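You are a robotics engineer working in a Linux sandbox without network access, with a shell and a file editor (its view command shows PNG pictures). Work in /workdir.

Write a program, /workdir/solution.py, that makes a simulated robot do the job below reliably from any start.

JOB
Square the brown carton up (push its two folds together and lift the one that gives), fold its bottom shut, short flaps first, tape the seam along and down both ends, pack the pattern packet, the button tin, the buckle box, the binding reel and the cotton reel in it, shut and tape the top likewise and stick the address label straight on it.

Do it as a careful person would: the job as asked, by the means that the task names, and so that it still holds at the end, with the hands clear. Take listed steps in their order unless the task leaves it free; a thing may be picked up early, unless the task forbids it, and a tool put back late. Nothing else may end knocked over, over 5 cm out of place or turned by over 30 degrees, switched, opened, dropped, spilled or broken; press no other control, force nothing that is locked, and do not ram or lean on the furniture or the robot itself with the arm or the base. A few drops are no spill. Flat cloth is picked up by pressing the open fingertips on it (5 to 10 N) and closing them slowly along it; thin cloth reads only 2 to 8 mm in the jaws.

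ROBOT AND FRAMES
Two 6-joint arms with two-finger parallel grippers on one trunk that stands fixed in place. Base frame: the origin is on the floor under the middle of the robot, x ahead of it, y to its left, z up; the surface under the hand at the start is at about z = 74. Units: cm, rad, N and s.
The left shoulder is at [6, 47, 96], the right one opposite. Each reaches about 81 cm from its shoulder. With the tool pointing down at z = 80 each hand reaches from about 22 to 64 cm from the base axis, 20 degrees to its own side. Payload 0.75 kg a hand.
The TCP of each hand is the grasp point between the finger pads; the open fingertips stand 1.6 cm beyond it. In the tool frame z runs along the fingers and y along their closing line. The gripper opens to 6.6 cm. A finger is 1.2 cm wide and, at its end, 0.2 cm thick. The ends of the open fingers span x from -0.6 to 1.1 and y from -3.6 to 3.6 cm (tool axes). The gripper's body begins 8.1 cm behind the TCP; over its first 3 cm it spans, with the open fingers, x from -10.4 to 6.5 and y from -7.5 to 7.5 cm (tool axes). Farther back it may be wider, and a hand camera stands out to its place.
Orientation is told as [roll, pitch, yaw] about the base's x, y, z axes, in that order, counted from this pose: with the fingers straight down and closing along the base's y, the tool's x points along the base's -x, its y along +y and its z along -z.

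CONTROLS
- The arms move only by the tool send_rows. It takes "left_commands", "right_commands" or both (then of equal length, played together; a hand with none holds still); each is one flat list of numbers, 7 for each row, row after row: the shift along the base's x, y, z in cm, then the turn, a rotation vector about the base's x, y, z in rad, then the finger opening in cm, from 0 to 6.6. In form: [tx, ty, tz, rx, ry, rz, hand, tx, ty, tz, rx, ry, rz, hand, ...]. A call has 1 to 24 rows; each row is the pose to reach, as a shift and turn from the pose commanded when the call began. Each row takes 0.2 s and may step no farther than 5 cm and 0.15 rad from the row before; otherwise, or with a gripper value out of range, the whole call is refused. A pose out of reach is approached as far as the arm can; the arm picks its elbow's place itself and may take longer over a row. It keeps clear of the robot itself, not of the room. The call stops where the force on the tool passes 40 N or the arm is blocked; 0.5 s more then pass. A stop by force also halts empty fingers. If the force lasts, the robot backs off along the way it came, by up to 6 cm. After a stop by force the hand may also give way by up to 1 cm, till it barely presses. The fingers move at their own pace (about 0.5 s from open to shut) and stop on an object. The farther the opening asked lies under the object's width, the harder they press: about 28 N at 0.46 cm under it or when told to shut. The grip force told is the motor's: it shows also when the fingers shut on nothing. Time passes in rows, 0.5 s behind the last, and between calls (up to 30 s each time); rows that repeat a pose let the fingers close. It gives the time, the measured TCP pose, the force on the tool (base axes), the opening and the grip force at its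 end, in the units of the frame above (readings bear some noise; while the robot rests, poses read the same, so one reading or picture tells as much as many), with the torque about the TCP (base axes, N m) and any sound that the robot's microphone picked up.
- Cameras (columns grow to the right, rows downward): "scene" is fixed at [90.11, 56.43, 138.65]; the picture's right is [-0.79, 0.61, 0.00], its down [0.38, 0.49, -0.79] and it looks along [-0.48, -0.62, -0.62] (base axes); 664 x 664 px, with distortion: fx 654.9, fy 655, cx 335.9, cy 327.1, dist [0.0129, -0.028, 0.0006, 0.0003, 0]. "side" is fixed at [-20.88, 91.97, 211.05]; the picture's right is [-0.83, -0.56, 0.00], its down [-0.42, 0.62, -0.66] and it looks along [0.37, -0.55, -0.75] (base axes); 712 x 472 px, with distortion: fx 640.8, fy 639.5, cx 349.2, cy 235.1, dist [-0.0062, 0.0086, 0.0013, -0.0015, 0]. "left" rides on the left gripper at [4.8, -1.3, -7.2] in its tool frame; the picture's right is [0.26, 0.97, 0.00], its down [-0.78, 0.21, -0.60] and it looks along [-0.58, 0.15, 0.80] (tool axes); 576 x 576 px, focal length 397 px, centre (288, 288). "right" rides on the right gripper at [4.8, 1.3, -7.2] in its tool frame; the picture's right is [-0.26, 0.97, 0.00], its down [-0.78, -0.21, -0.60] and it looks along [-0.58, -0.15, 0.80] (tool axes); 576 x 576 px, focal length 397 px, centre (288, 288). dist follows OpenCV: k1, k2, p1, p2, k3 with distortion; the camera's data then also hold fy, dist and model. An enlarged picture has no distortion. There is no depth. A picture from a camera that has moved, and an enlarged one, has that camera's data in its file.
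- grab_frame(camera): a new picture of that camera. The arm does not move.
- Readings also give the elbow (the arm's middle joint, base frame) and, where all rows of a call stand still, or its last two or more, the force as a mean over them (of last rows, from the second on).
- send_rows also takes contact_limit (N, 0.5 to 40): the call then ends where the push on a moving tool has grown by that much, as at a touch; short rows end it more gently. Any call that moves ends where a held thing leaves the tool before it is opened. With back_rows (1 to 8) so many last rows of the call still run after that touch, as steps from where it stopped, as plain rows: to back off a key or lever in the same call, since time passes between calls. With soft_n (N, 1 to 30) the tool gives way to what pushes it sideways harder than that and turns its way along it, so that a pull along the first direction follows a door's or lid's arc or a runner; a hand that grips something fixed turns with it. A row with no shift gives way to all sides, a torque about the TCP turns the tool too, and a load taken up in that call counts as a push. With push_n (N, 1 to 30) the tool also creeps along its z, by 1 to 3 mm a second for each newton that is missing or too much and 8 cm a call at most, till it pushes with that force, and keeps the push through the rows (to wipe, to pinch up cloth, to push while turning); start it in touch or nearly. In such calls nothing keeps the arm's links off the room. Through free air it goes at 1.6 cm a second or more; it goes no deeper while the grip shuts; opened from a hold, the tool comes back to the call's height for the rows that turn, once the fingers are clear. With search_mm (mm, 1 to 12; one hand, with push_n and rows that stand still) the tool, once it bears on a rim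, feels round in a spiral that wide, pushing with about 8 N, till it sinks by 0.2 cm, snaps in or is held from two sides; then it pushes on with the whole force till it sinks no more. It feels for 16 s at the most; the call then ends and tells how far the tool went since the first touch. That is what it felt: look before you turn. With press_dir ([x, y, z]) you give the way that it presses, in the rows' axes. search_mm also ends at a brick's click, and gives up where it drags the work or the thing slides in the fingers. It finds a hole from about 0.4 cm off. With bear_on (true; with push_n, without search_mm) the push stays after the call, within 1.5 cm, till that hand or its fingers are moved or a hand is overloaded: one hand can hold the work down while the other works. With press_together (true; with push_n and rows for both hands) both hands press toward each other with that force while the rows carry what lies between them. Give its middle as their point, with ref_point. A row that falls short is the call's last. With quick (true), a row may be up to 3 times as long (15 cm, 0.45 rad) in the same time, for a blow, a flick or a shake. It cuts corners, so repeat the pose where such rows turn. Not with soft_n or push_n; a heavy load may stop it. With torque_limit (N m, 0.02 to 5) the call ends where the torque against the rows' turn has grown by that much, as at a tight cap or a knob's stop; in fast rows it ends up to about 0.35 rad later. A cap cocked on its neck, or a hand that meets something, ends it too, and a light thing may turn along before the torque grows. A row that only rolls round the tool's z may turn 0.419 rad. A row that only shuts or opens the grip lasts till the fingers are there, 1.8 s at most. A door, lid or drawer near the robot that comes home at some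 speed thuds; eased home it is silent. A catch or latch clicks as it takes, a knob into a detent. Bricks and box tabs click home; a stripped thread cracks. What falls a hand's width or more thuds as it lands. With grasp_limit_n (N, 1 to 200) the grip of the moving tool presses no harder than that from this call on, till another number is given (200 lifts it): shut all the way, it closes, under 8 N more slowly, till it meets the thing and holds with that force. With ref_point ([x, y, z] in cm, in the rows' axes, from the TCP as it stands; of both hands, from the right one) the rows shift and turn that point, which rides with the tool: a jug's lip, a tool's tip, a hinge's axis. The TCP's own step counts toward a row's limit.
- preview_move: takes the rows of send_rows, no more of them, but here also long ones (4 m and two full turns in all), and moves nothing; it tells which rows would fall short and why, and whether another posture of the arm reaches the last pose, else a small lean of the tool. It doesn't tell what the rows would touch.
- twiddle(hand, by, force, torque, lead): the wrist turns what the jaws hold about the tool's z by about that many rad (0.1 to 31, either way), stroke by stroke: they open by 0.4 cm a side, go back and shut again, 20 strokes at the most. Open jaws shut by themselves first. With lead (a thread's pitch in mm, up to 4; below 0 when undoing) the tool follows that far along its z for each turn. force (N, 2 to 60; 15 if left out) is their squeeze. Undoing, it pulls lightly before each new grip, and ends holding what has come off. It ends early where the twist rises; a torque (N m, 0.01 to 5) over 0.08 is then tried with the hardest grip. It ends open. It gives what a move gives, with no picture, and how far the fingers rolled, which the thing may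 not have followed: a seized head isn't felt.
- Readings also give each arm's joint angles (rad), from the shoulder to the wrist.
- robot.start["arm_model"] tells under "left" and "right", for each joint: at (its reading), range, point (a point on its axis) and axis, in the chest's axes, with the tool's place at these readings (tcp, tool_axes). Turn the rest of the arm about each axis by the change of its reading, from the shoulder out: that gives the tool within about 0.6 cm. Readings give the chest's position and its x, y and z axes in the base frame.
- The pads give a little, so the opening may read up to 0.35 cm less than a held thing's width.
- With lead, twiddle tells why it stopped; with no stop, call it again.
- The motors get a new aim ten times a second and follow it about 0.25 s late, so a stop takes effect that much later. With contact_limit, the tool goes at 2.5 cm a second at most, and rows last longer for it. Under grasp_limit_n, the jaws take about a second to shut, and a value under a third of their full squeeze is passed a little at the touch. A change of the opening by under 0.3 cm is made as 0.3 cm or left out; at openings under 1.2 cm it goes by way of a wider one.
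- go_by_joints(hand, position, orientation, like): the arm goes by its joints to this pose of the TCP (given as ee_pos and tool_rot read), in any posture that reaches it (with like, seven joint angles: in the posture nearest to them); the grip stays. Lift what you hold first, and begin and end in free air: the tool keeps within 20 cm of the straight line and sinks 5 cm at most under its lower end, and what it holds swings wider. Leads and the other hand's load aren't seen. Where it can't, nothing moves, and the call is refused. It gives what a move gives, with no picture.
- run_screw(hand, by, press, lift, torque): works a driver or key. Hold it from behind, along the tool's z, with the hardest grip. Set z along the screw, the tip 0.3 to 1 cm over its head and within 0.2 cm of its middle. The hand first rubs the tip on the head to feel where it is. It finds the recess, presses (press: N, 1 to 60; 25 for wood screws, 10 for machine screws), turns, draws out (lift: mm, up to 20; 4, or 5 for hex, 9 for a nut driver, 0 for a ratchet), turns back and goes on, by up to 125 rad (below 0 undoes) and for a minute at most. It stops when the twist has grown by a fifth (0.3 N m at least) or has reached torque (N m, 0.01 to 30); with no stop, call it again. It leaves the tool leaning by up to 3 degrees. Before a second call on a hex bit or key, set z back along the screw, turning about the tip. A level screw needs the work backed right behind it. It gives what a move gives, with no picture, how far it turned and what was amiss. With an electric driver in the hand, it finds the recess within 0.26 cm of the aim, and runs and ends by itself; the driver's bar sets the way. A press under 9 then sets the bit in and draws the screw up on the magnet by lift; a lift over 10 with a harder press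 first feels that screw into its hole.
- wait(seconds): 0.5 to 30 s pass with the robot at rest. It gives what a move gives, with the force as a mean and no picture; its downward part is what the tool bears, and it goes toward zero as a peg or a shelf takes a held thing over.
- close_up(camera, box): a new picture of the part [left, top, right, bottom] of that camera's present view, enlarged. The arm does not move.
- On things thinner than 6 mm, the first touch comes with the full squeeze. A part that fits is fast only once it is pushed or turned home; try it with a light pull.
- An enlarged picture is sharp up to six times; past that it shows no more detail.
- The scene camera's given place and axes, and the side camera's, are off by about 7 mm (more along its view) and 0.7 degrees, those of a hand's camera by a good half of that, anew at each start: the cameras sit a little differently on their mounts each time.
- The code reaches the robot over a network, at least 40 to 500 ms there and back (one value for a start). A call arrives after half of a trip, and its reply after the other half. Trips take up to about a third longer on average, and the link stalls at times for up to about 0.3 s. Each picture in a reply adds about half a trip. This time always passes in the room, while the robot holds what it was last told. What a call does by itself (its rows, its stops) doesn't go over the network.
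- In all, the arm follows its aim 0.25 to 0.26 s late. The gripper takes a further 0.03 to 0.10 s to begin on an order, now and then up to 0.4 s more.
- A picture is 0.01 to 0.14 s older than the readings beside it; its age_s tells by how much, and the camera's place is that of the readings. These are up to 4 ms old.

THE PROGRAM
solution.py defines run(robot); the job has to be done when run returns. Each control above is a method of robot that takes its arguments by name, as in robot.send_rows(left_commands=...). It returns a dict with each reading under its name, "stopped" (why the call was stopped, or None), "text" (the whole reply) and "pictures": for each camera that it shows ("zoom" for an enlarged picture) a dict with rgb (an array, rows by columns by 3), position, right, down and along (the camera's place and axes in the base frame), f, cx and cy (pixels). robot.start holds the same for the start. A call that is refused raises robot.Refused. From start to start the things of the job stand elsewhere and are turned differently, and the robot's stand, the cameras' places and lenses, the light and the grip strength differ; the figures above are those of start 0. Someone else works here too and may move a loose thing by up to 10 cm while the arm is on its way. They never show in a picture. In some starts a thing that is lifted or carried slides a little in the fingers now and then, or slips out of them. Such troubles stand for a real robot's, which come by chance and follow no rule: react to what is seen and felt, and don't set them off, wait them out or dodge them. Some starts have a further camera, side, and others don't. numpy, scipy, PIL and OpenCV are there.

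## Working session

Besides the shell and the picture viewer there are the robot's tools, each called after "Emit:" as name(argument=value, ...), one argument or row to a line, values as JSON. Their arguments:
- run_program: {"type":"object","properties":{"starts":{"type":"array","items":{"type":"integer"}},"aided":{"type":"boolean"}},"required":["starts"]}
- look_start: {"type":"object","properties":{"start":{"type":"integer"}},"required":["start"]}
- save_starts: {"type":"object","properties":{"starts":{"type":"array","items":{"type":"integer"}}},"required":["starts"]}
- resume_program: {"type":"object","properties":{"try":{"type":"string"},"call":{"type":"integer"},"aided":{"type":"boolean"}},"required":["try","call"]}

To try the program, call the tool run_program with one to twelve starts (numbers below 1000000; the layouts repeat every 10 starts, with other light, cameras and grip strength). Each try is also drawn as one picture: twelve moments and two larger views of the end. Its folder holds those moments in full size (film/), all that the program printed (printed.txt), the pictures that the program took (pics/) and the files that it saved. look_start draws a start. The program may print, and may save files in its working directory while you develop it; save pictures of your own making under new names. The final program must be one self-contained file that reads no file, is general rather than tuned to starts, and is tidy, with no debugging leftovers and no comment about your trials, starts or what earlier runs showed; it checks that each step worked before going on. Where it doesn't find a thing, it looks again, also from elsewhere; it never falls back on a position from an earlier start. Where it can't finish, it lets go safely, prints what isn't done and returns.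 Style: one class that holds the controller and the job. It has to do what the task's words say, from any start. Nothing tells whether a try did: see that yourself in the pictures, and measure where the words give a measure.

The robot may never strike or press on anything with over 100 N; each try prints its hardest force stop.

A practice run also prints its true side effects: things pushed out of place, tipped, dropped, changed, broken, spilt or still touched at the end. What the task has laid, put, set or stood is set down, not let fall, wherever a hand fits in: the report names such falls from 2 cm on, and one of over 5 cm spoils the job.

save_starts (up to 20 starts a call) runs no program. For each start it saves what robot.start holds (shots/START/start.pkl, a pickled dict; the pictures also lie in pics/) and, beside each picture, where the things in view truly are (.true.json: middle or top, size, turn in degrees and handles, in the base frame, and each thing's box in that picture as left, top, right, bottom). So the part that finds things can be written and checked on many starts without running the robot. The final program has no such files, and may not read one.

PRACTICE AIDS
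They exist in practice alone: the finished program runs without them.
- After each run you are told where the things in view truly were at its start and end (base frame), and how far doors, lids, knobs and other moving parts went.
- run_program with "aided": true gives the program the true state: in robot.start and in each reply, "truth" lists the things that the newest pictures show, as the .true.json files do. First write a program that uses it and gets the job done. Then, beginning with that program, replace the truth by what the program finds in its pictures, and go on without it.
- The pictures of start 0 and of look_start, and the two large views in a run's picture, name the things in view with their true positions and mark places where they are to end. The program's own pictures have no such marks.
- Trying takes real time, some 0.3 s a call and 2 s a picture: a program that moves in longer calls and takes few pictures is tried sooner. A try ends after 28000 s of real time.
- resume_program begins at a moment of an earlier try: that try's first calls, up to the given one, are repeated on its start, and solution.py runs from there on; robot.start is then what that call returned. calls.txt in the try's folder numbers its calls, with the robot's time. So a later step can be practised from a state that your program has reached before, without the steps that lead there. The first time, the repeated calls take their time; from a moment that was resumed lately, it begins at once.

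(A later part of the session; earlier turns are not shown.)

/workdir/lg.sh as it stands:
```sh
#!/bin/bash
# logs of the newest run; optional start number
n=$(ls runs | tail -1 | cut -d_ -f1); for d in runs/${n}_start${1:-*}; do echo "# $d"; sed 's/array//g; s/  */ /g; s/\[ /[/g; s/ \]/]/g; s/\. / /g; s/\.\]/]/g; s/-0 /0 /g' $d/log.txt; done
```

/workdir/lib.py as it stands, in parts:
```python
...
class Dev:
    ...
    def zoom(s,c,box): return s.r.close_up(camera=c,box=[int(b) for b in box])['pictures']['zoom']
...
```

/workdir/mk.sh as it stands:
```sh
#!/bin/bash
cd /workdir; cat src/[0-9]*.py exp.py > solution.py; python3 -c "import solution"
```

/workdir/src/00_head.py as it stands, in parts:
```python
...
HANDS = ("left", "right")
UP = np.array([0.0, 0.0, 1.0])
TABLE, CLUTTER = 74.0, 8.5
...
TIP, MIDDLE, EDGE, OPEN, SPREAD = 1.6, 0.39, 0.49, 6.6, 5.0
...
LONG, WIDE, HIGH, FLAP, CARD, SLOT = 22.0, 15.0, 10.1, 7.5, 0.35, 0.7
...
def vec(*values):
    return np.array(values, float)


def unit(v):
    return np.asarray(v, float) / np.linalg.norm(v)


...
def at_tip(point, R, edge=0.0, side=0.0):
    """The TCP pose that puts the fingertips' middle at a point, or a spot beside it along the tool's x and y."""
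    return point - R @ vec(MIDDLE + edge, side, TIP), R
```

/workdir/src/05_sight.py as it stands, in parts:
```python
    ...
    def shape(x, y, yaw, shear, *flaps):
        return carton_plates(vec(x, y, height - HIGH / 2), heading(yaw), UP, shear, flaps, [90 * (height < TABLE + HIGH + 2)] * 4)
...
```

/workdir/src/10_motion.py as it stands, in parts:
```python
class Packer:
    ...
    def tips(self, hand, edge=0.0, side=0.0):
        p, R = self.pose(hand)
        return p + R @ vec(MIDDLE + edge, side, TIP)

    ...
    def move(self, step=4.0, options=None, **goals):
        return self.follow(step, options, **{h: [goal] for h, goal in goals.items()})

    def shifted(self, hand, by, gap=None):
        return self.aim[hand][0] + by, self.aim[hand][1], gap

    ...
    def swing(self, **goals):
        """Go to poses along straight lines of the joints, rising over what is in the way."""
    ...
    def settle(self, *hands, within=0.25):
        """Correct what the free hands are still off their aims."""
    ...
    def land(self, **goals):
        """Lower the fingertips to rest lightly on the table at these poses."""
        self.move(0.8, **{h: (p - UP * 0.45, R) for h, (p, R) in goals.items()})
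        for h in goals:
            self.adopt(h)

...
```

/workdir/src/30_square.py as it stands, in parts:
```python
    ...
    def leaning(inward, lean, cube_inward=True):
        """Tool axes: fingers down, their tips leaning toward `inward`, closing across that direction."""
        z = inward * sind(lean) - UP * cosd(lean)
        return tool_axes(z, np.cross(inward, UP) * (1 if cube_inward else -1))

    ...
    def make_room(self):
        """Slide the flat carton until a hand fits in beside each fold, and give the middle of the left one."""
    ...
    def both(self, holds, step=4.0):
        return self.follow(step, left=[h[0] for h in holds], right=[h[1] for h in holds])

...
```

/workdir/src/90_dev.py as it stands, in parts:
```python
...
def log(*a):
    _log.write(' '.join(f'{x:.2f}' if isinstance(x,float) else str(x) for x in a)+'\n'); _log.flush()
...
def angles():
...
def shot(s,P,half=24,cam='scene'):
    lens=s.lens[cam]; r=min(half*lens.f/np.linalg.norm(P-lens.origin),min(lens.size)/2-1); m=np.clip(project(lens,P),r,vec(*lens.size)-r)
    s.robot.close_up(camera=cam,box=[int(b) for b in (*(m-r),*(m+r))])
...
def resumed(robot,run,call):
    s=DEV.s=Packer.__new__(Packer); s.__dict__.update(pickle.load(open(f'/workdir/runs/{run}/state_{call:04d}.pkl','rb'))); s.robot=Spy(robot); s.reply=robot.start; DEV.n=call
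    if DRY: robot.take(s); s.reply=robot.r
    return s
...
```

Emit:
run_program(
  starts=[100,101,102],
  aided=true,
)

```text
start 100: the program ran to its end; ended at 146 s after 75 calls; force stops 0; side effects: none; picture: runs/061_start100/film.png
truly, at the start (base frame, cm): brown carton middle [40.7, -2.8, 74.2], turned -97.0 degrees; pattern packet middle [46.2, 17.1, 75.9], turned -180.0 degrees; brown carton inside top [36.2, -2.3, 81.8], turned -97.0 degrees; button tin middle [51.3, 26.0, 76.1], turned 176.0 degrees; buckle box middle [42.3, 26.6, 76.0], turned 168.0 degrees; binding reel middle [51.9, 34.6, 76.0], turned 176.0 degrees; cotton reel middle [42.9, 35.2, 77.4], turned 176.0 degrees; address label middle [48.9, -53.2, 82.4], turned -94.0 degrees; brown carton back bottom flap middle [30.1, -16.7, 75.1], turned to 0.0 degrees (shut 90.0, open 0.0); brown carton front bottom flap middle [31.8, -1.8, 74.2], turned to 0.0 degrees (shut 90.0, open 0.0); brown carton left bottom flap middle [32.6, 1.6, 74.8], turned to 0.0 degrees (shut 90.0, open 0.0); goods board middle [46.9, 27.9, 74.4], turned 176.0 degrees; brown carton back wall middle [39.0, -17.7, 75.1], turned to 178.0 degrees (shut 90.0, open 0.0); brown carton left wall middle [41.1, 0.6, 74.8], turned to 2.0 degrees (shut 90.0, open 0.0); brown carton back top flap middle [47.8, -18.7, 75.1], turned to 0.0 degrees (shut 90.0, open 0.0); brown carton left top flap middle [49.5, -0.3, 74.8], turned to 0.0 degrees (shut 90.0, open 0.0)
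truly, at the end (base frame, cm): brown carton middle [45.9, 5.1, 76.1], turned -101.0 degrees; pattern packet middle [45.9, 18.1, 75.9], turned 179.0 degrees; brown carton inside top [41.5, 5.2, 83.8], turned -101.0 degrees; button tin middle [51.2, 26.8, 76.1], turned 175.0 degrees; buckle box middle [42.3, 27.6, 76.0], turned 167.0 degrees; binding reel middle [52.0, 35.4, 76.0], turned 175.0 degrees; cotton reel middle [43.0, 36.2, 77.4], turned 175.0 degrees; address label middle [48.9, -53.2, 82.4], turned -94.0 degrees; label feeder middle [51.5, -53.4, 78.6], turned -94.0 degrees; red tape gun middle [47.1, -40.0, 77.8], turned 6.0 degrees; packing tool board middle [47.0, -46.2, 74.4], turned -94.0 degrees; goods board middle [46.9, 28.8, 74.4], turned 175.0 degrees
truly, parts that move: brown carton back bottom flap turns from 90 (shut) to 0 (open) degrees: 0 at the start, 0 to 0.3 on the way, 0.3 at the end; brown carton front bottom flap turns from 90 (shut) to 0 (open) degrees: 0 at the start, 0 to 0 on the way, 0 at the end; brown carton left bottom flap turns from 90 (shut) to 0 (open) degrees: 0 at the start, 0 to 0.3 on the way, 0.3 at the end; brown carton back wall turns from 90 (shut) to 0 (open) degrees: 178 at the start, 177.9 to 178 on the way, 178 at the end; brown carton left wall turns from 90 (shut) to 0 (open) degrees: 2 at the start, 2 to 2.1 on the way, 2 at the end; brown carton back top flap turns from 90 (shut) to 0 (open) degrees: 0 at the start, -0.2 to 0 on the way, -0.2 at the end; brown carton left top flap turns from 90 (shut) to 0 (open) degrees: 0 at the start, -0.8 to 0 on the way, -0.8 at the end; brown carton front top flap turns from 90 (shut) to 0 (open) degrees: 0 at the start, 0 to 1 on the way, 1 at the end

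start 101: the program ran to its end; ended at 179 s after 89 calls; force stops 0; side effects: none; picture: runs/061_start101/film.png
truly, at the start (base frame, cm): brown carton middle [44.7, -0.1, 74.2], turned -100.0 degrees; pattern packet middle [43.7, 30.0, 75.9], turned 135.0 degrees; brown carton inside top [40.3, 0.7, 81.8], turned -100.0 degrees; button tin middle [53.6, 32.7, 76.1], turned 131.0 degrees; buckle box middle [47.7, 39.5, 76.0], turned 123.0 degrees; binding reel middle [60.1, 38.3, 76.0], turned 131.0 degrees; cotton reel middle [54.2, 45.1, 77.4], turned 131.0 degrees; address label middle [51.3, -50.7, 82.4], turned -91.0 degrees; brown carton back bottom flap middle [33.3, -13.3, 75.1], turned to 0.0 degrees (shut 90.0, open 0.0); brown carton back wall middle [42.1, -14.9, 75.1], turned to 178.0 degrees (shut 90.0, open 0.0); brown carton front bottom flap middle [35.9, 1.4, 74.2], turned to 0.0 degrees (shut 90.0, open 0.0); brown carton left bottom flap middle [36.9, 4.8, 74.8], turned to 0.0 degrees (shut 90.0, open 0.0); goods board middle [51.9, 37.1, 74.4], turned 131.0 degrees; brown carton left wall middle [45.3, 3.4, 74.8], turned to 2.0 degrees (shut 90.0, open 0.0); brown carton back top flap middle [50.8, -16.4, 75.1], turned to 0.0 degrees (shut 90.0, open 0.0); brown carton front top flap middle [53.4, -1.6, 74.2], turned to 0.0 degrees (shut 90.0, open 0.0)
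truly, at the end (base frame, cm): brown carton middle [46.4, 4.2, 74.2], turned -94.0 degrees; pattern packet middle [43.7, 30.0, 75.9], turned 135.0 degrees; brown carton inside top [42.0, 4.5, 81.8], turned -94.0 degrees; button tin middle [53.6, 32.6, 76.1], turned 131.0 degrees; buckle box middle [47.7, 39.5, 76.0], turned 123.0 degrees; binding reel middle [60.1, 38.3, 76.0], turned 131.0 degrees; cotton reel middle [54.2, 45.1, 77.4], turned 131.0 degrees; address label middle [51.3, -50.7, 82.4], turned -91.0 degrees; brown carton left wall middle [46.7, 7.7, 74.8], turned to 2.0 degrees (shut 90.0, open 0.0); red tape gun middle [48.7, -37.7, 77.8], turned 9.0 degrees; brown carton left top flap middle [55.1, 7.2, 74.9], turned to -0.6 degrees (shut 90.0, open 0.0); brown carton left bottom flap middle [38.2, 8.3, 74.8], turned to -0.2 degrees (shut 90.0, open 0.0); brown carton right bottom flap middle [36.7, -13.6, 74.4], turned to 0.0 degrees (shut 90.0, open 0.0); brown carton back wall middle [45.4, -10.7, 75.1], turned to 178.0 degrees (shut 90.0, open 0.0); brown carton right top flap middle [53.7, -14.8, 74.5], turned to 0.6 degrees (shut 90.0, open 0.0); brown carton back bottom flap middle [36.6, -10.1, 75.1], turned to 0.4 degrees (shut 90.0, open 0.0)
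truly, parts that move: brown carton back bottom flap turns from 90 (shut) to 0 (open) degrees: 0 at the start, 0 to 0.7 on the way, 0.4 at the end; brown carton back wall turns from 90 (shut) to 0 (open) degrees: 178 at the start, 178 to 178 on the way, 178 at the end; brown carton front bottom flap turns from 90 (shut) to 0 (open) degrees: 0 at the start, 0 to 0.4 on the way, 0.4 at the end; brown carton left bottom flap turns from 90 (shut) to 0 (open) degrees: 0 at the start, -0.2 to 0 on the way, -0.2 at the end; brown carton left wall turns from 90 (shut) to 0 (open) degrees: 2 at the start, 2 to 2 on the way, 2 at the end; brown carton back top flap turns from 90 (shut) to 0 (open) degrees: 0 at the start, -0.3 to 0.1 on the way, -0.3 at the end; brown carton front top flap turns from 90 (shut) to 0 (open) degrees: 0 at the start, 0 to 1.3 on the way, 0.9 at the end; brown carton left top flap turns from 90 (shut) to 0 (open) degrees: 0 at the start, -0.8 to 0 on the way, -0.6 at the end

start 102: the program ran to its end; ended at 291 s after 168 calls; force stops 0; side effects: none; picture: runs/061_start102/film.png
truly, at the start (base frame, cm): brown carton middle [33.8, 10.2, 74.2], turned -79.0 degrees; pattern packet middle [55.6, 39.4, 75.9], turned -146.0 degrees; brown carton inside top [29.5, 9.4, 81.8], turned -79.0 degrees; button tin middle [54.9, 49.6, 76.1], turned -150.0 degrees; buckle box middle [47.1, 45.0, 76.0], turned -158.0 degrees; binding reel middle [50.5, 57.0, 76.0], turned -150.0 degrees; cotton reel middle [42.7, 52.4, 77.4], turned -150.0 degrees; address label middle [42.4, -40.0, 82.4], turned -95.0 degrees; brown carton back wall middle [36.7, -4.5, 75.1], turned to 178.0 degrees (shut 90.0, open 0.0); brown carton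 back bottom flap middle [28.0, -6.2, 75.1], turned to 0.0 degrees (shut 90.0, open 0.0); brown carton back top flap middle [45.4, -2.7, 75.1], turned to 0.0 degrees (shut 90.0, open 0.0); brown carton left wall middle [33.1, 13.7, 74.8], turned to 2.0 degrees (shut 90.0, open 0.0); brown carton front bottom flap middle [25.1, 8.5, 74.2], turned to 0.0 degrees (shut 90.0, open 0.0); brown carton front top flap middle [42.5, 12.0, 74.2], turned to 0.0 degrees (shut 90.0, open 0.0); brown carton left bottom flap middle [24.8, 12.0, 74.8], turned to 0.0 degrees (shut 90.0, open 0.0); brown carton left top flap middle [41.5, 15.3, 74.8], turned to 0.0 degrees (shut 90.0, open 0.0)
truly, at the end (base frame, cm): brown carton middle [44.7, 8.8, 74.2], turned -76.0 degrees; pattern packet middle [55.5, 39.6, 75.9], turned -146.0 degrees; brown carton inside top [40.4, 7.7, 81.9], turned -76.0 degrees; button tin middle [54.8, 49.8, 76.1], turned -150.0 degrees; buckle box middle [47.0, 45.4, 76.0], turned -158.0 degrees; binding reel middle [50.5, 57.3, 76.0], turned -150.0 degrees; cotton reel middle [42.7, 52.8, 77.4], turned -150.0 degrees; address label middle [42.4, -40.0, 82.4], turned -95.0 degrees; label feeder middle [44.9, -40.2, 78.6], turned -95.0 degrees; goods board middle [50.1, 49.0, 74.4], turned -150.0 degrees; packing tool board middle [40.5, -33.0, 74.4], turned -95.0 degrees; red tape gun middle [40.8, -26.8, 77.8], turned 5.0 degrees
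truly, parts that move: brown carton back wall turns from 90 (shut) to 0 (open) degrees: 178 at the start, 178 to 178 on the way, 178 at the end; brown carton back bottom flap turns from 90 (shut) to 0 (open) degrees: 0 at the start, -2.5 to 0.5 on the way, 0.5 at the end; brown carton back top flap turns from 90 (shut) to 0 (open) degrees: 0 at the start, -0.6 to 0.3 on the way, -0.1 at the end; brown carton left wall turns from 90 (shut) to 0 (open) degrees: 2 at the start, 2 to 2 on the way, 2 at the end; brown carton front bottom flap turns from 90 (shut) to 0 (open) degrees: 0 at the start, -0.2 to 0.6 on the way, -0.2 at the end; brown carton front top flap turns from 90 (shut) to 0 (open) degrees: 0 at the start, 0 to 1 on the way, 1 at the end; brown carton left bottom flap turns from 90 (shut) to 0 (open) degrees: 0 at the start, -0.2 to 0.6 on the way, 0.6 at the end; brown carton left top flap turns from 90 (shut) to 0 (open) degrees: 0 at the start, -1 to 0 on the way, -0.7 at the end
```

```bash
cd /workdir && ./lg.sh | cut -c1-260
```

```text
# runs/061_start100
== #0 find the carton t0 real0
#40 calibrated [40.5 -3.1 83.1] 0.021 {'left': ([1.4, 0.3, -0.6, -1.8, -1.1, -2.2, -0.1, 0.4, 0.6, 0.3, -0.6, -0.2]), 'right': ([0.9, 0 , 0 , -3.2, 1 , 3.4, -0.4, 0.1, 0.5, -0.4, -0.1, -0])} {'scene': (([0.2, 0.6, 0 , -0.4, 0.4, -0.3]), np.float64(0.3710859427
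== #40 square the carton up t71 real165
#44 fit [40.5 -3.1 83.1] v1 m5 0.00 L66 err[-0.3 -0.4 0.2 -0.4 0] th=2 C[39.9 -10.1 74.4] y83
#44 gaps [4.2 3.2] by 0.5 gun [47 -40 10]
#46 fit [40.5 -3.1 83.1] v1 m5 0.00 L62 err[-0.4 0 -0.2 -1.1 0] th=2 C[40 -10.5 74.8] y84
#52 lifted
 !! #54 square_up:816 stopped in row 10 (left hand): the arm was blocked (hand on something outside); the comman
 !! #55 square_up:817 stopped in row 6 (left hand): the arm was blocked (hand on something outside); the command
#59 free le[-0.5 -0.2 -0.5]F[6 -3 -4] re[0 -0.2 -0.1]F[6 3 -1] th=2 C[44.4 -2.4 76.1] y79
#63 fit [45.6 4.8 79.2 4.6] v1 m5 0.10 L46 
#63 fit [45.6 4.8 79.2 3.7] v1 m14 0.11 L46 
#66 fit [46.2 4.8 78.2 -0.2] v2 m5 0.14 L64 
#66 fit [46.1 4.8 78.3 -0.1] v2 m14 0.14 L64 
#69 fit [46.2 4.8 78.3 -0] v3 m5 0.13 L85 
#69 fit [46.2 4.8 78.3 -0.1] v3 m14 0.15 L85 
#72 fit [46.1 4.8 78.3 0] v4 m5 0.15 L103 
#72 fit [46.2 4.8 78.3 -0.1] v4 m14 0.17 L103 
#75 fit [46 4.9 78.7 0.6] v5 m5 0.13 L124 
#75 fit [46 4.9 78.7 0.6] v5 m14 0.15 L124 
TROUBLE square the carton up Trouble('the carton is not as it should be') ['square:831', 'locate:722']
# runs/061_start101
== #0 find the carton t0 real0
#39 calibrated [44.3 0.2 80.3] 0.026 {'left': ([0.5, 0.1, 0 , -1.8, 1.5, 2 , -0.1, -0.1, 0.1, -0.1, -0.6, -0.3]), 'right': ([0.9, -0.2, 0.1, -1 , -0.2, 1.1, -0.2, 0.4, 0.3, -0.1, -0.6, -0.2])} {'scene': (([-0.4, 0.9, 1.4, -0.8, 0.5, 0.5]), np.float64(0.0466355
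== #39 square the carton up t84 real187
#43 fit [44.2 0.1 80.3] v2 m5 0.05 L115 
#43 gaps [7.8 3.8] by 0.2 gun [48 -37 10]
#46 fit [44.2 0.2 80.3] v2 m5 0.06 L103 err[-0.5 0.4 -0.2 -0.2 0] th=2 C[43.5 -7.6 74.8] y80
#52 lifted
 !! #54 square_up:816 stopped in row 10 (left hand): the arm was blocked (hand on something outside); the comman
#59 free le[-0.1 -0.2 -0.1]F[8 -3 -4] re[-0.2 0 -0]F[4 2 -2] th=2 C[45.9 0.7 75.1] y83
#64 fit [46.5 8.6 82.5 3.1] v2 m5 0.15 L83 
#64 fit [42.2 9.1 82 47.7] v2 m14 0.38 L35 
#67 fit [46.6 8.6 83.5 -0.2] v3 m5 0.02 L116 
#71 fit [46.6 8.8 83] v2 m5 0.04 L94 
#71 gaps [1 11.8] by -3.0 gun [48 -37 10]
#77 fit [46 5.2 85.6] v2 m5 0.02 L86 err[-0.2 0.4 -0.2 1 0] th=2 C[45.6 -2.7 74.8] y85
#77 gaps [2.6 4] by -0.7 gun [48 -37 10]
#83 fit [42.6 4.7 89.2] v2 m5 0.35 L55 err[-3.3 0.6 -0.2 3.4 0] th=2 C[45.9 -3.5 74.8] y86
#83 fit [42.6 4.7 89.4] v2 m14 0.32 L56 err[-3.3 0.7 -0.2 3.5 0] th=2 C[45.9 -3.5 74.8] y86
#86 fit [46 4.5 86.4] v3 m5 0.00 L133 
#86 gaps [3.4 3.5] by -0.0 gun [48 -37 10]
#89 fit [42.6 4.6 89.3] v2 m5 0.33 L58 err[-3.4 0.6 -0.2 3.5 0] th=2 C[45.9 -3.5 74.8] y86
#89 fit [43 4.7 88.2] v2 m14 0.32 L52 err[-3.1 0.6 -0.2 2.3 0] th=2 C[45.9 -3.5 74.8] y86
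TROUBLE square the carton up Trouble('the carton is not as it should be') ['square:827', 'square_up:794', 'left_fold:747', 'locate:722']
# runs/061_start102
== #0 find the carton t0 real0
#40 calibrated [33.8 10.5 101.6] 0.021 {'left': ([-0.5, -0.8, 0.7, 0.5, 0.2, 1 , 0.6, -0.1, -0.7, -0.3, -0.3, -0.3]), 'right': ([0.3, -1 , 0.8, 1 , -1.8, 5.2, 0.3, -0.1, -0.3, -0.1, 0.1, 0.5])} {'scene': (([0.3, 1.4, -1.7, 0.3, -0.3, 0.6]), np.float64(0.000666
== #40 square the carton up t81 real187
#44 fit [33.8 10.5 101.5] v2 m5 0.01 L111 
#44 gaps [4.4 1.1] by 1.6 gun [41 -26.5 5]
#50 fit [34 12.1 100] v2 m5 0.00 L80 err[0.2 0.1 0.2 -0.4 0] th=2 C[35.1 4.6 74.4] y100
#50 gaps [2.8 2.6] by 0.1 gun [41 -26.5 5]
#53 fit [34 12.1 100.1] v2 m5 0.01 L99 err[0 0.3 -0.2 0.6 0] th=2 C[35.2 4.4 74.8] y100
#58 lifted
 !! #60 square_up:816 stopped in row 10 (right hand): the arm was blocked (hand on something outside); the comma
 !! #61 square_up:817 stopped in row 5 (right hand): the arm was blocked (hand on something outside); the comman
 !! #62 square_up:818 heard:thud
#65 free le[-0.3 0.2 -0.4]F[4 -2 -5] re[0.1 -0.3 -0.2]F[7 5 -2] th=2 C[39.1 1.2 74.9] y102
#70 fit [37.5 8.9 102.4 2] v2 m5 0.00 L97 
#74 fit [37.5 8.9 102.5] v2 m5 0.00 L103 
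#74 gaps [6.8 -1.2] by 4.0 gun [41 -26.5 5]
#80 fit [37.2 13.9 98.6] v2 m5 0.00 L79 err[0 0.4 -0.2 -0.1 0] th=2 C[38.4 6.1 74.8] y99
#80 gaps [1.6 3.8] by -1.1 gun [41 -26.5 5]
#86 fit [37.5 12.8 99.6] v2 m5 0.00 L73 err[0 0.4 -0.2 0.4 0] th=2 C[38.8 5 74.8] y99
#86 gaps [2.6 2.7] by -0.0 gun [41 -26.5 5]
#89 fit [37.5 12.8 99.6] v2 m5 0.00 L105 err[0 0.4 -0.2 0.4 0] th=2 C[38.8 5 74.8] y99
#95 lifted
 !! #97 square_up:816 stopped in row 10 (right hand): the arm was blocked (hand on something outside); the comma
 !! #98 square_up:817 heard:thud
#102 free le[0 -0.1 -0]F[6 -3 -5] re[0 -0.1 -0.3]F[7 5 -1] th=2 C[42.7 3 74.8] y105
#107 fit [40.6 10.7 105.2 2.3] v2 m5 0.00 L110 
#111 fit [40.6 10.7 105.2] v2 m5 0.00 L112 
#111 gaps [6.4 -0.3] by 3.4 gun [41 -26.5 5]
#117 fit [40.8 15.3 98] v2 m5 0.00 L84 err[-0.1 0.4 -0.2 -0.5 0] th=2 C[42 7.5 74.8] y99
#117 gaps [11.8 4.7] by 0.0 gun [41 -26.5 5]
#120 fit [40.8 15.3 98.2] v2 m5 0.00 L104 err[-0.1 0.4 -0.2 -0.3 0] th=2 C[42 7.5 74.8] y99
#126 lifted
 !! #129 square_up:817 stopped in row 3 (right hand): the arm was blocked (hand on something outside); the comman
 !! #130 square_up:818 stopped in row 5 (right hand): the arm was blocked (hand on something outside); the comman
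#133 free le[-0.2 0.1 -0.1]F[5 -3 -5] re[0.5 -0.9 0.2]F[2 0 -3] th=2 C[46.8 -0.4 74.9] y106
#138 fit [44.6 7.2 106.7 2.1] v2 m5 0.00 L93 
#142 fit [44.7 7.2 106.7] v2 m5 0.00 L101 
#142 gaps [11.8 -5.7] by 8.0 gun [41 -26 10]
#148 fit [42.9 16.7 101.4] v2 m5 0.01 L82 err[0 0.5 -0.2 0.3 0] th=2 C[44.4 8.9 74.8] y101
#148 gaps [11.8 4.7] by 0.0 gun [41 -26 10]
#151 fit [42.9 16.7 101.5] v2 m5 0.00 L102 err[0 0.5 -0.2 0.4 0] th=2 C[44.4 8.9 74.8] y101
 !! #156 square_up:813 stopped in row 7 (right hand): the arm was blocked (hand on something outside); the comman
#156 lifted
 !! #159 square_up:817 stopped in row 3 (right hand): the arm was blocked (hand on something outside); the comman
 !! #160 square_up:818 heard:thud
#163 free le[-0.3 0 -0.6]F[6 -3 -5] re[-0.3 0.1 -0.3]F[11 5 -2] th=2 C[46.6 1.4 74.8] y104
#168 fit [44.7 9 104.7 2.1] v2 m5 0.00 L107 
TROUBLE square the carton up Trouble('the carton does not stay open') ['square:836']
```

View /workdir/runs/061_start101/film.png

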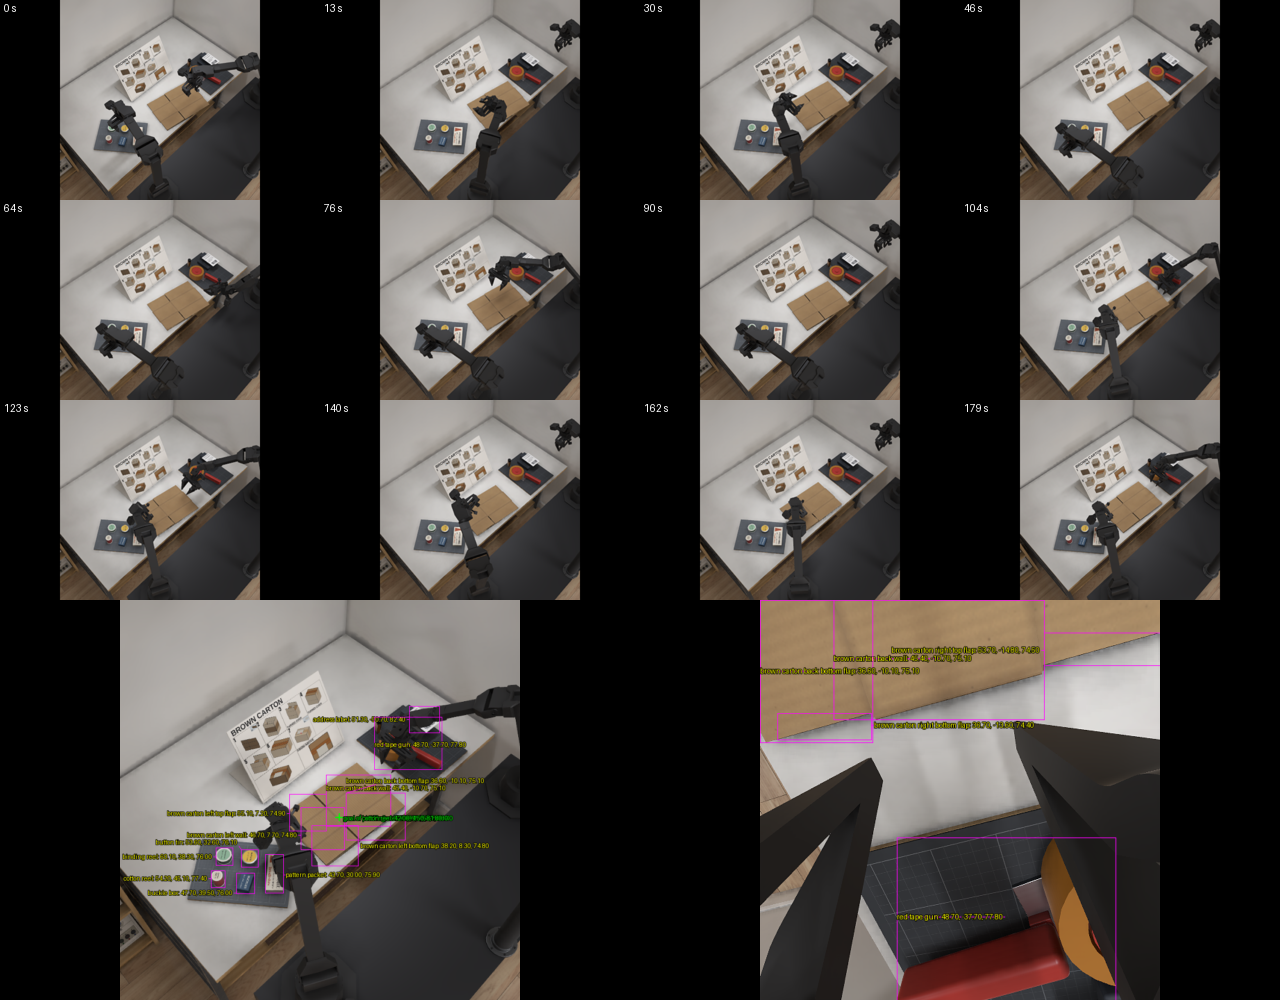

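```bash
cd /workdir && ls runs/061_start101 runs/061_start101/pics | head -80; sed -n 44,60p runs/061_start101/calls.txt | cut -c1-330
```

```text
runs/061_start101:
calls.txt
film
film.png
fit_0043.jpg
fit_0046.jpg
fit_0064.jpg
fit_0067.jpg
fit_0071.jpg
fit_0077.jpg
fit_0083.jpg
fit_0086.jpg
fit_0089.jpg
log.txt
pics
printed.txt
solution.py
state_0000.pkl
state_0039.pkl
views.pkl

runs/061_start101/pics:
000_left.json
000_left.png
000_right.json
000_right.png
000_scene.json
000_scene.png
000_side.json
000_side.png
002_scene.json
002_scene.png
003_side.json
003_side.png
004_zoom.json
004_zoom.png
005_zoom.json
005_zoom.png
009_left.json
009_left.png
012_left.json
012_left.png
014_left.json
014_left.png
018_left.json
018_left.png
020_left.json
020_left.png
023_left.json
023_left.png
025_left.json
025_left.png
031_right.json
031_right.png
033_right.json
033_right.png
036_right.json
036_right.png
039_right.json
039_right.png
042_right.json
042_right.png
045_right.json
045_right.png
047_right.json
047_right.png
050_zoom.json
050_zoom.png
051_zoom.json
051_zoom.png
053_scene.json
053_scene.png
054_side.json
054_side.png
055_zoom.json
055_zoom.png
056_zoom.json
056_zoom.png
059_zoom.json
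059_zoom.png
44 97.4 s send_rows
45 97.8 s close_up
46 98.6 s close_up
47 100.6 s send_rows
48 101.8 s send_rows
49 103.8 s send_rows
50 105.0 s send_rows
51 107.0 s send_rows
52 109.4 s send_rows
53 112.1 s send_rows
54 115.5 s send_rows
55 119.5 s send_rows
56 122.9 s send_rows
57 124.5 s send_rows
58 126.9 s send_rows
59 127.4 s close_up
60 128.8 s go_by_joints
```

```bash
cd /workdir && cat > exp.py <<'EOF'
def trial(self, fold, left, combos):
    stop, lifter = self.leaning(-left, 22), self.leaning(left, 16)
    near, far = fold + left * 1.9, fold - left * (LONG + WIDE + 2.1)
    self.swing(left=(*at_tip(near + UP * 9, stop, -EDGE), SPREAD), right=(*at_tip(far + UP * 9, lifter, -EDGE), SPREAD))
    self.move(left=at_tip(near + UP * 2, stop, -EDGE), right=at_tip(far + UP * 2, lifter, -EDGE))
    self.settle(*HANDS)
    low=lambda h:[self.tips(h,-EDGE,s*SPREAD/2)[2]-TABLE for s in (-1,1)]
    F=lambda: ' '.join(str(np.round(self.reply[h+'_wrist_force']).astype(int)) for h in HANDS)
    self.land(left=at_tip(near, stop, -EDGE), right=at_tip(far, lifter, -EDGE))
    np.set_printoptions(precision=2)
    log('landed',vec(*low('left')),vec(*low('right')),F())
    zl,zr=min(low('left')),min(low('right'))
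    for hl,hr,force in combos:
        for _ in range(2):
            self.move(right=self.shifted("right", UP * (hr+zr-min(low('right')))), left=self.shifted("left", UP * (hl+zl-min(low('left')))))
        apart = (self.tips("left", EDGE) - self.tips("right", EDGE)) @ left
        self.move(0.6, right=self.shifted("right", left * (apart - LONG - WIDE + 1.0)))
        near, far = self.tips("left", EDGE), self.tips("right", EDGE)
        log('try',hl,hr,force,'corner',vec(near[2]-TABLE-zl,far[2]-TABLE-zr),'d',np.linalg.norm(near-far),F())
        def hold(rise, force, back=0):
            b = far + UP*rise + left*(rise**2/74-back)
            along = unit(b - near) * force
            return ((*at_tip(near+left*back, self.leaning(-left, 22), EDGE), SPREAD, along - UP * 2*(force>5)),
                    (*at_tip(b, self.leaning(left, np.interp(rise, [0, 1.6, 20], [16, 23, 30])), EDGE), SPREAD, -along))
        ok=False
        for st in ([(0,8),(0.3,14),(0.8,16),(1.6,18)],[(2.4,20),(3.2,21),(4,21)],[(4,force),(4,force)]):
            self.both([hold(*x) for x in st],1.5)
            a,b=self.tips("left", EDGE), self.tips("right", EDGE)
            shot(self,fold-left*18,26)
            log('   ',st[-1],'z',vec(a[2]-TABLE-zl,b[2]-TABLE-zr),'d',np.linalg.norm(a-b),F(),angles())
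            if np.linalg.norm(a-b)<np.linalg.norm(near-far)-1.3: return
        self.both([hold(*x) for x in [(3,14),(1,12),(0,8),(0,0),(0,0,0.8)]],1.5)
def run(robot):
    S={40.5:0,44.3:1,33.8:2}
    run_,call=open('/workdir/which').read().split()
    s=resumed(robot,run_,int(call))
    fold=s.make_room()
    trial(s,fold,s.along,[(0.05,0.35,30),(0.05,0.6,30),(0.05,0.85,30),(0.25,0.6,30)])
EOF
echo "061_start101 39" > which; ./mk.sh
```

```text
(no output)
```

Emit:
resume_program(
  try="061_start101",
  call=39,
  aided=true,
)

```text
start 101: the program ran to its end; ended at 135 s after 32 calls; force stops 0; side effects: kit carton left is still touched; picture: runs/062_start101/film.png
truly, at the start (base frame, cm): brown carton middle [44.7, -0.1, 74.2], turned -100.0 degrees; pattern packet middle [43.7, 30.0, 75.9], turned 135.0 degrees; brown carton inside top [40.3, 0.7, 81.8], turned -100.0 degrees; button tin middle [53.6, 32.7, 76.1], turned 131.0 degrees; buckle box middle [47.7, 39.5, 76.0], turned 123.0 degrees; binding reel middle [60.1, 38.3, 76.0], turned 131.0 degrees; cotton reel middle [54.2, 45.1, 77.4], turned 131.0 degrees; address label middle [51.3, -50.7, 82.4], turned -91.0 degrees; brown carton back bottom flap middle [33.3, -13.3, 75.1], turned to 0.0 degrees (shut 90.0, open 0.0); brown carton back wall middle [42.1, -14.9, 75.1], turned to 178.0 degrees (shut 90.0, open 0.0); brown carton front bottom flap middle [35.9, 1.4, 74.2], turned to 0.0 degrees (shut 90.0, open 0.0); brown carton left bottom flap middle [36.9, 4.8, 74.8], turned to 0.0 degrees (shut 90.0, open 0.0); goods board middle [51.9, 37.1, 74.4], turned 131.0 degrees; brown carton left wall middle [45.3, 3.4, 74.8], turned to 2.0 degrees (shut 90.0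, open 0.0); brown carton back top flap middle [50.8, -16.4, 75.1], turned to 0.0 degrees (shut 90.0, open 0.0); brown carton front top flap middle [53.4, -1.6, 74.2], turned to 0.0 degrees (shut 90.0, open 0.0)
truly, at the end (base frame, cm): brown carton middle [44.4, -1.9, 74.2], turned -101.0 degrees; pattern packet middle [43.7, 30.0, 75.9], turned 135.0 degrees; brown carton inside top [40.0, -1.0, 81.8], turned -101.0 degrees; button tin middle [53.6, 32.7, 76.1], turned 131.0 degrees; buckle box middle [47.7, 39.5, 76.0], turned 123.0 degrees; binding reel middle [60.1, 38.3, 76.0], turned 131.0 degrees; cotton reel middle [54.2, 45.1, 77.4], turned 131.0 degrees; address label middle [51.3, -50.7, 82.4], turned -91.0 degrees; brown carton back wall middle [41.6, -16.6, 75.1], turned to 177.9 degrees (shut 90.0, open 0.0); brown carton left wall middle [45.1, 1.6, 74.8], turned to 2.1 degrees (shut 90.0, open 0.0); brown carton back bottom flap middle [32.9, -14.9, 75.1], turned to 0.0 degrees (shut 90.0, open 0.0); brown carton left bottom flap middle [36.7, 3.2, 74.8], turned to 0.0 degrees (shut 90.0, open 0.0); brown carton back top flap middle [50.3, -18.3, 75.1], turned to 0.0 degrees (shut 90.0, open 0.0); brown carton left top flap middle [53.4, 0.0, 74.8], turned to 0.0 degrees (shut 90.0, open 0.0); brown carton front bottom flap middle [35.7, -0.2, 74.2], turned to 0.2 degrees (shut 90.0, open 0.0); brown carton front top flap middle [53.1, -3.5, 74.2], turned to 0.1 degrees (shut 90.0, open 0.0)
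truly, parts that move: brown carton back bottom flap turns from 90 (shut) to 0 (open) degrees: 0 at the start, 0 to 0 on the way, 0 at the end; brown carton back wall turns from 90 (shut) to 0 (open) degrees: 178 at the start, 162.8 to 178 on the way, 177.9 at the end; brown carton front bottom flap turns from 90 (shut) to 0 (open) degrees: 0 at the start, 0 to 0.2 on the way, 0.2 at the end; brown carton left bottom flap turns from 90 (shut) to 0 (open) degrees: 0 at the start, 0 to 0 on the way, 0 at the end; brown carton left wall turns from 90 (shut) to 0 (open) degrees: 2 at the start, 2 to 17.2 on the way, 2.1 at the end; brown carton back top flap turns from 90 (shut) to 0 (open) degrees: 0 at the start, 0 to 0 on the way, 0 at the end; brown carton front top flap turns from 90 (shut) to 0 (open) degrees: 0 at the start, 0 to 0.1 on the way, 0.1 at the end; brown carton left top flap turns from 90 (shut) to 0 (open) degrees: 0 at the start, 0 to 0 on the way, 0 at the end
```

```bash
cd /workdir && ./lg.sh | cut -c1-220
```

```text
# runs/062_start101
#43 fit [44.3 0.1 80.3] v2 m5 0.04 L114 
#43 gaps [7.8 3.8] by 0.2 gun [48 -37 10]
landed [0.05 0.07] [0.21 0.22] [-8 8 12] [-5 -6 20]
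try 0.05 0.35 30 corner [0.42 0.63] d 36.88 [2 1 0] [-6 -6 2]
 (1.6, 18) z [0.51 2.21] d 36.67 [-4 20 0] [4 -12 -4] th=8 C[43.81 -6.32 75.56] y80
 (4, 21) z [0.54 4.52] d 36.35 [-2 21 2] [-4 -16 -3] th=17 C[43.75 -6.19 76.8] y79
 !! #54 trial:1321 stopped in row 2 (left hand): the arm was blocked (hand on something outside); the command
 (4, 30) z [0.63 4.78] d 36.74 [-2 2 0] [1 -1 1] th=9 C[44.02 -6.17 76.94] y79
try 0.05 0.60 30 corner [0.44 0.86] d 36.81 [9 -4 -5] [-4 -6 3]
 (1.6, 18) z [0.4 2.33] d 36.66 [11 14 0] [4 -12 -3] th=8 C[44.05 -5.33 75.58] y80
 (4, 21) z [0.41 4.57] d 36.36 [8 17 -3] [-4 -17 -2] th=17 C[44.02 -5.34 76.86] y81
 !! #64 trial:1321 stopped in row 2 (left hand): the arm was blocked (hand on something outside); the command
 (4, 30) z [0.4 4.88] d 36.68 [1 1 0] [1 0 0] th=11 C[43.86 -5.3 76.83] y80
try 0.05 0.85 30 corner [0.44 1.16] d 36.85 [5 -2 -1] [-6 -7 4]
 (1.6, 18) z [0.96 3.3] d 29.01 [-3 4 2] [6 3 -4] th=2 C[42.92 -9.37 74.79] y79
```

```bash
cd /workdir && python3 - <<'EOF'
import cv2,numpy as np
a=[cv2.imread(f'runs/061_start101/fit_00{n}.jpg') for n in (64,89)]
b=cv2.imread('runs/061_start100/fit_0075.jpg')
import glob
z=sorted(glob.glob('runs/061_start100/pics/*zoom.png'))[:3]
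zz=np.hstack([cv2.resize(cv2.imread(f),(400,400)) for f in z])
W=1240
f=lambda im: cv2.resize(im,(W,int(im.shape[0]*W/im.shape[1])))
cv2.imwrite('v/m.png',np.vstack([f(a[0]),f(a[1]),f(b),f(zz)]))
EOF
grep calibrated runs/061_start10*/log.txt | sed 's/.*{.scene/scene/' | cut -c1-250
```

```text
scene': (array([ 0.2,  0.6,  0. , -0.4,  0.4, -0.3]), np.float64(0.37108594270486345)), 'side': (array([-0.1, -0.4, -0.2,  0.3, -0.1, -0.3]), np.float64(0.0013324450366422385))}
scene': (array([-0.4,  0.9,  1.4, -0.8,  0.5,  0.5]), np.float64(0.046635576282478344)), 'side': (array([-0.3,  0.1,  0.3,  0. ,  0.2,  0.2]), np.float64(0.04930046635576282))}
scene': (array([ 0.3,  1.4, -1.7,  0.3, -0.3,  0.6]), np.float64(0.0006662225183211193)), 'side': (array([ 0.2,  0.1,  0.4, -0.1,  0.3,  0.2]), np.float64(0.016655562958027982))}
```

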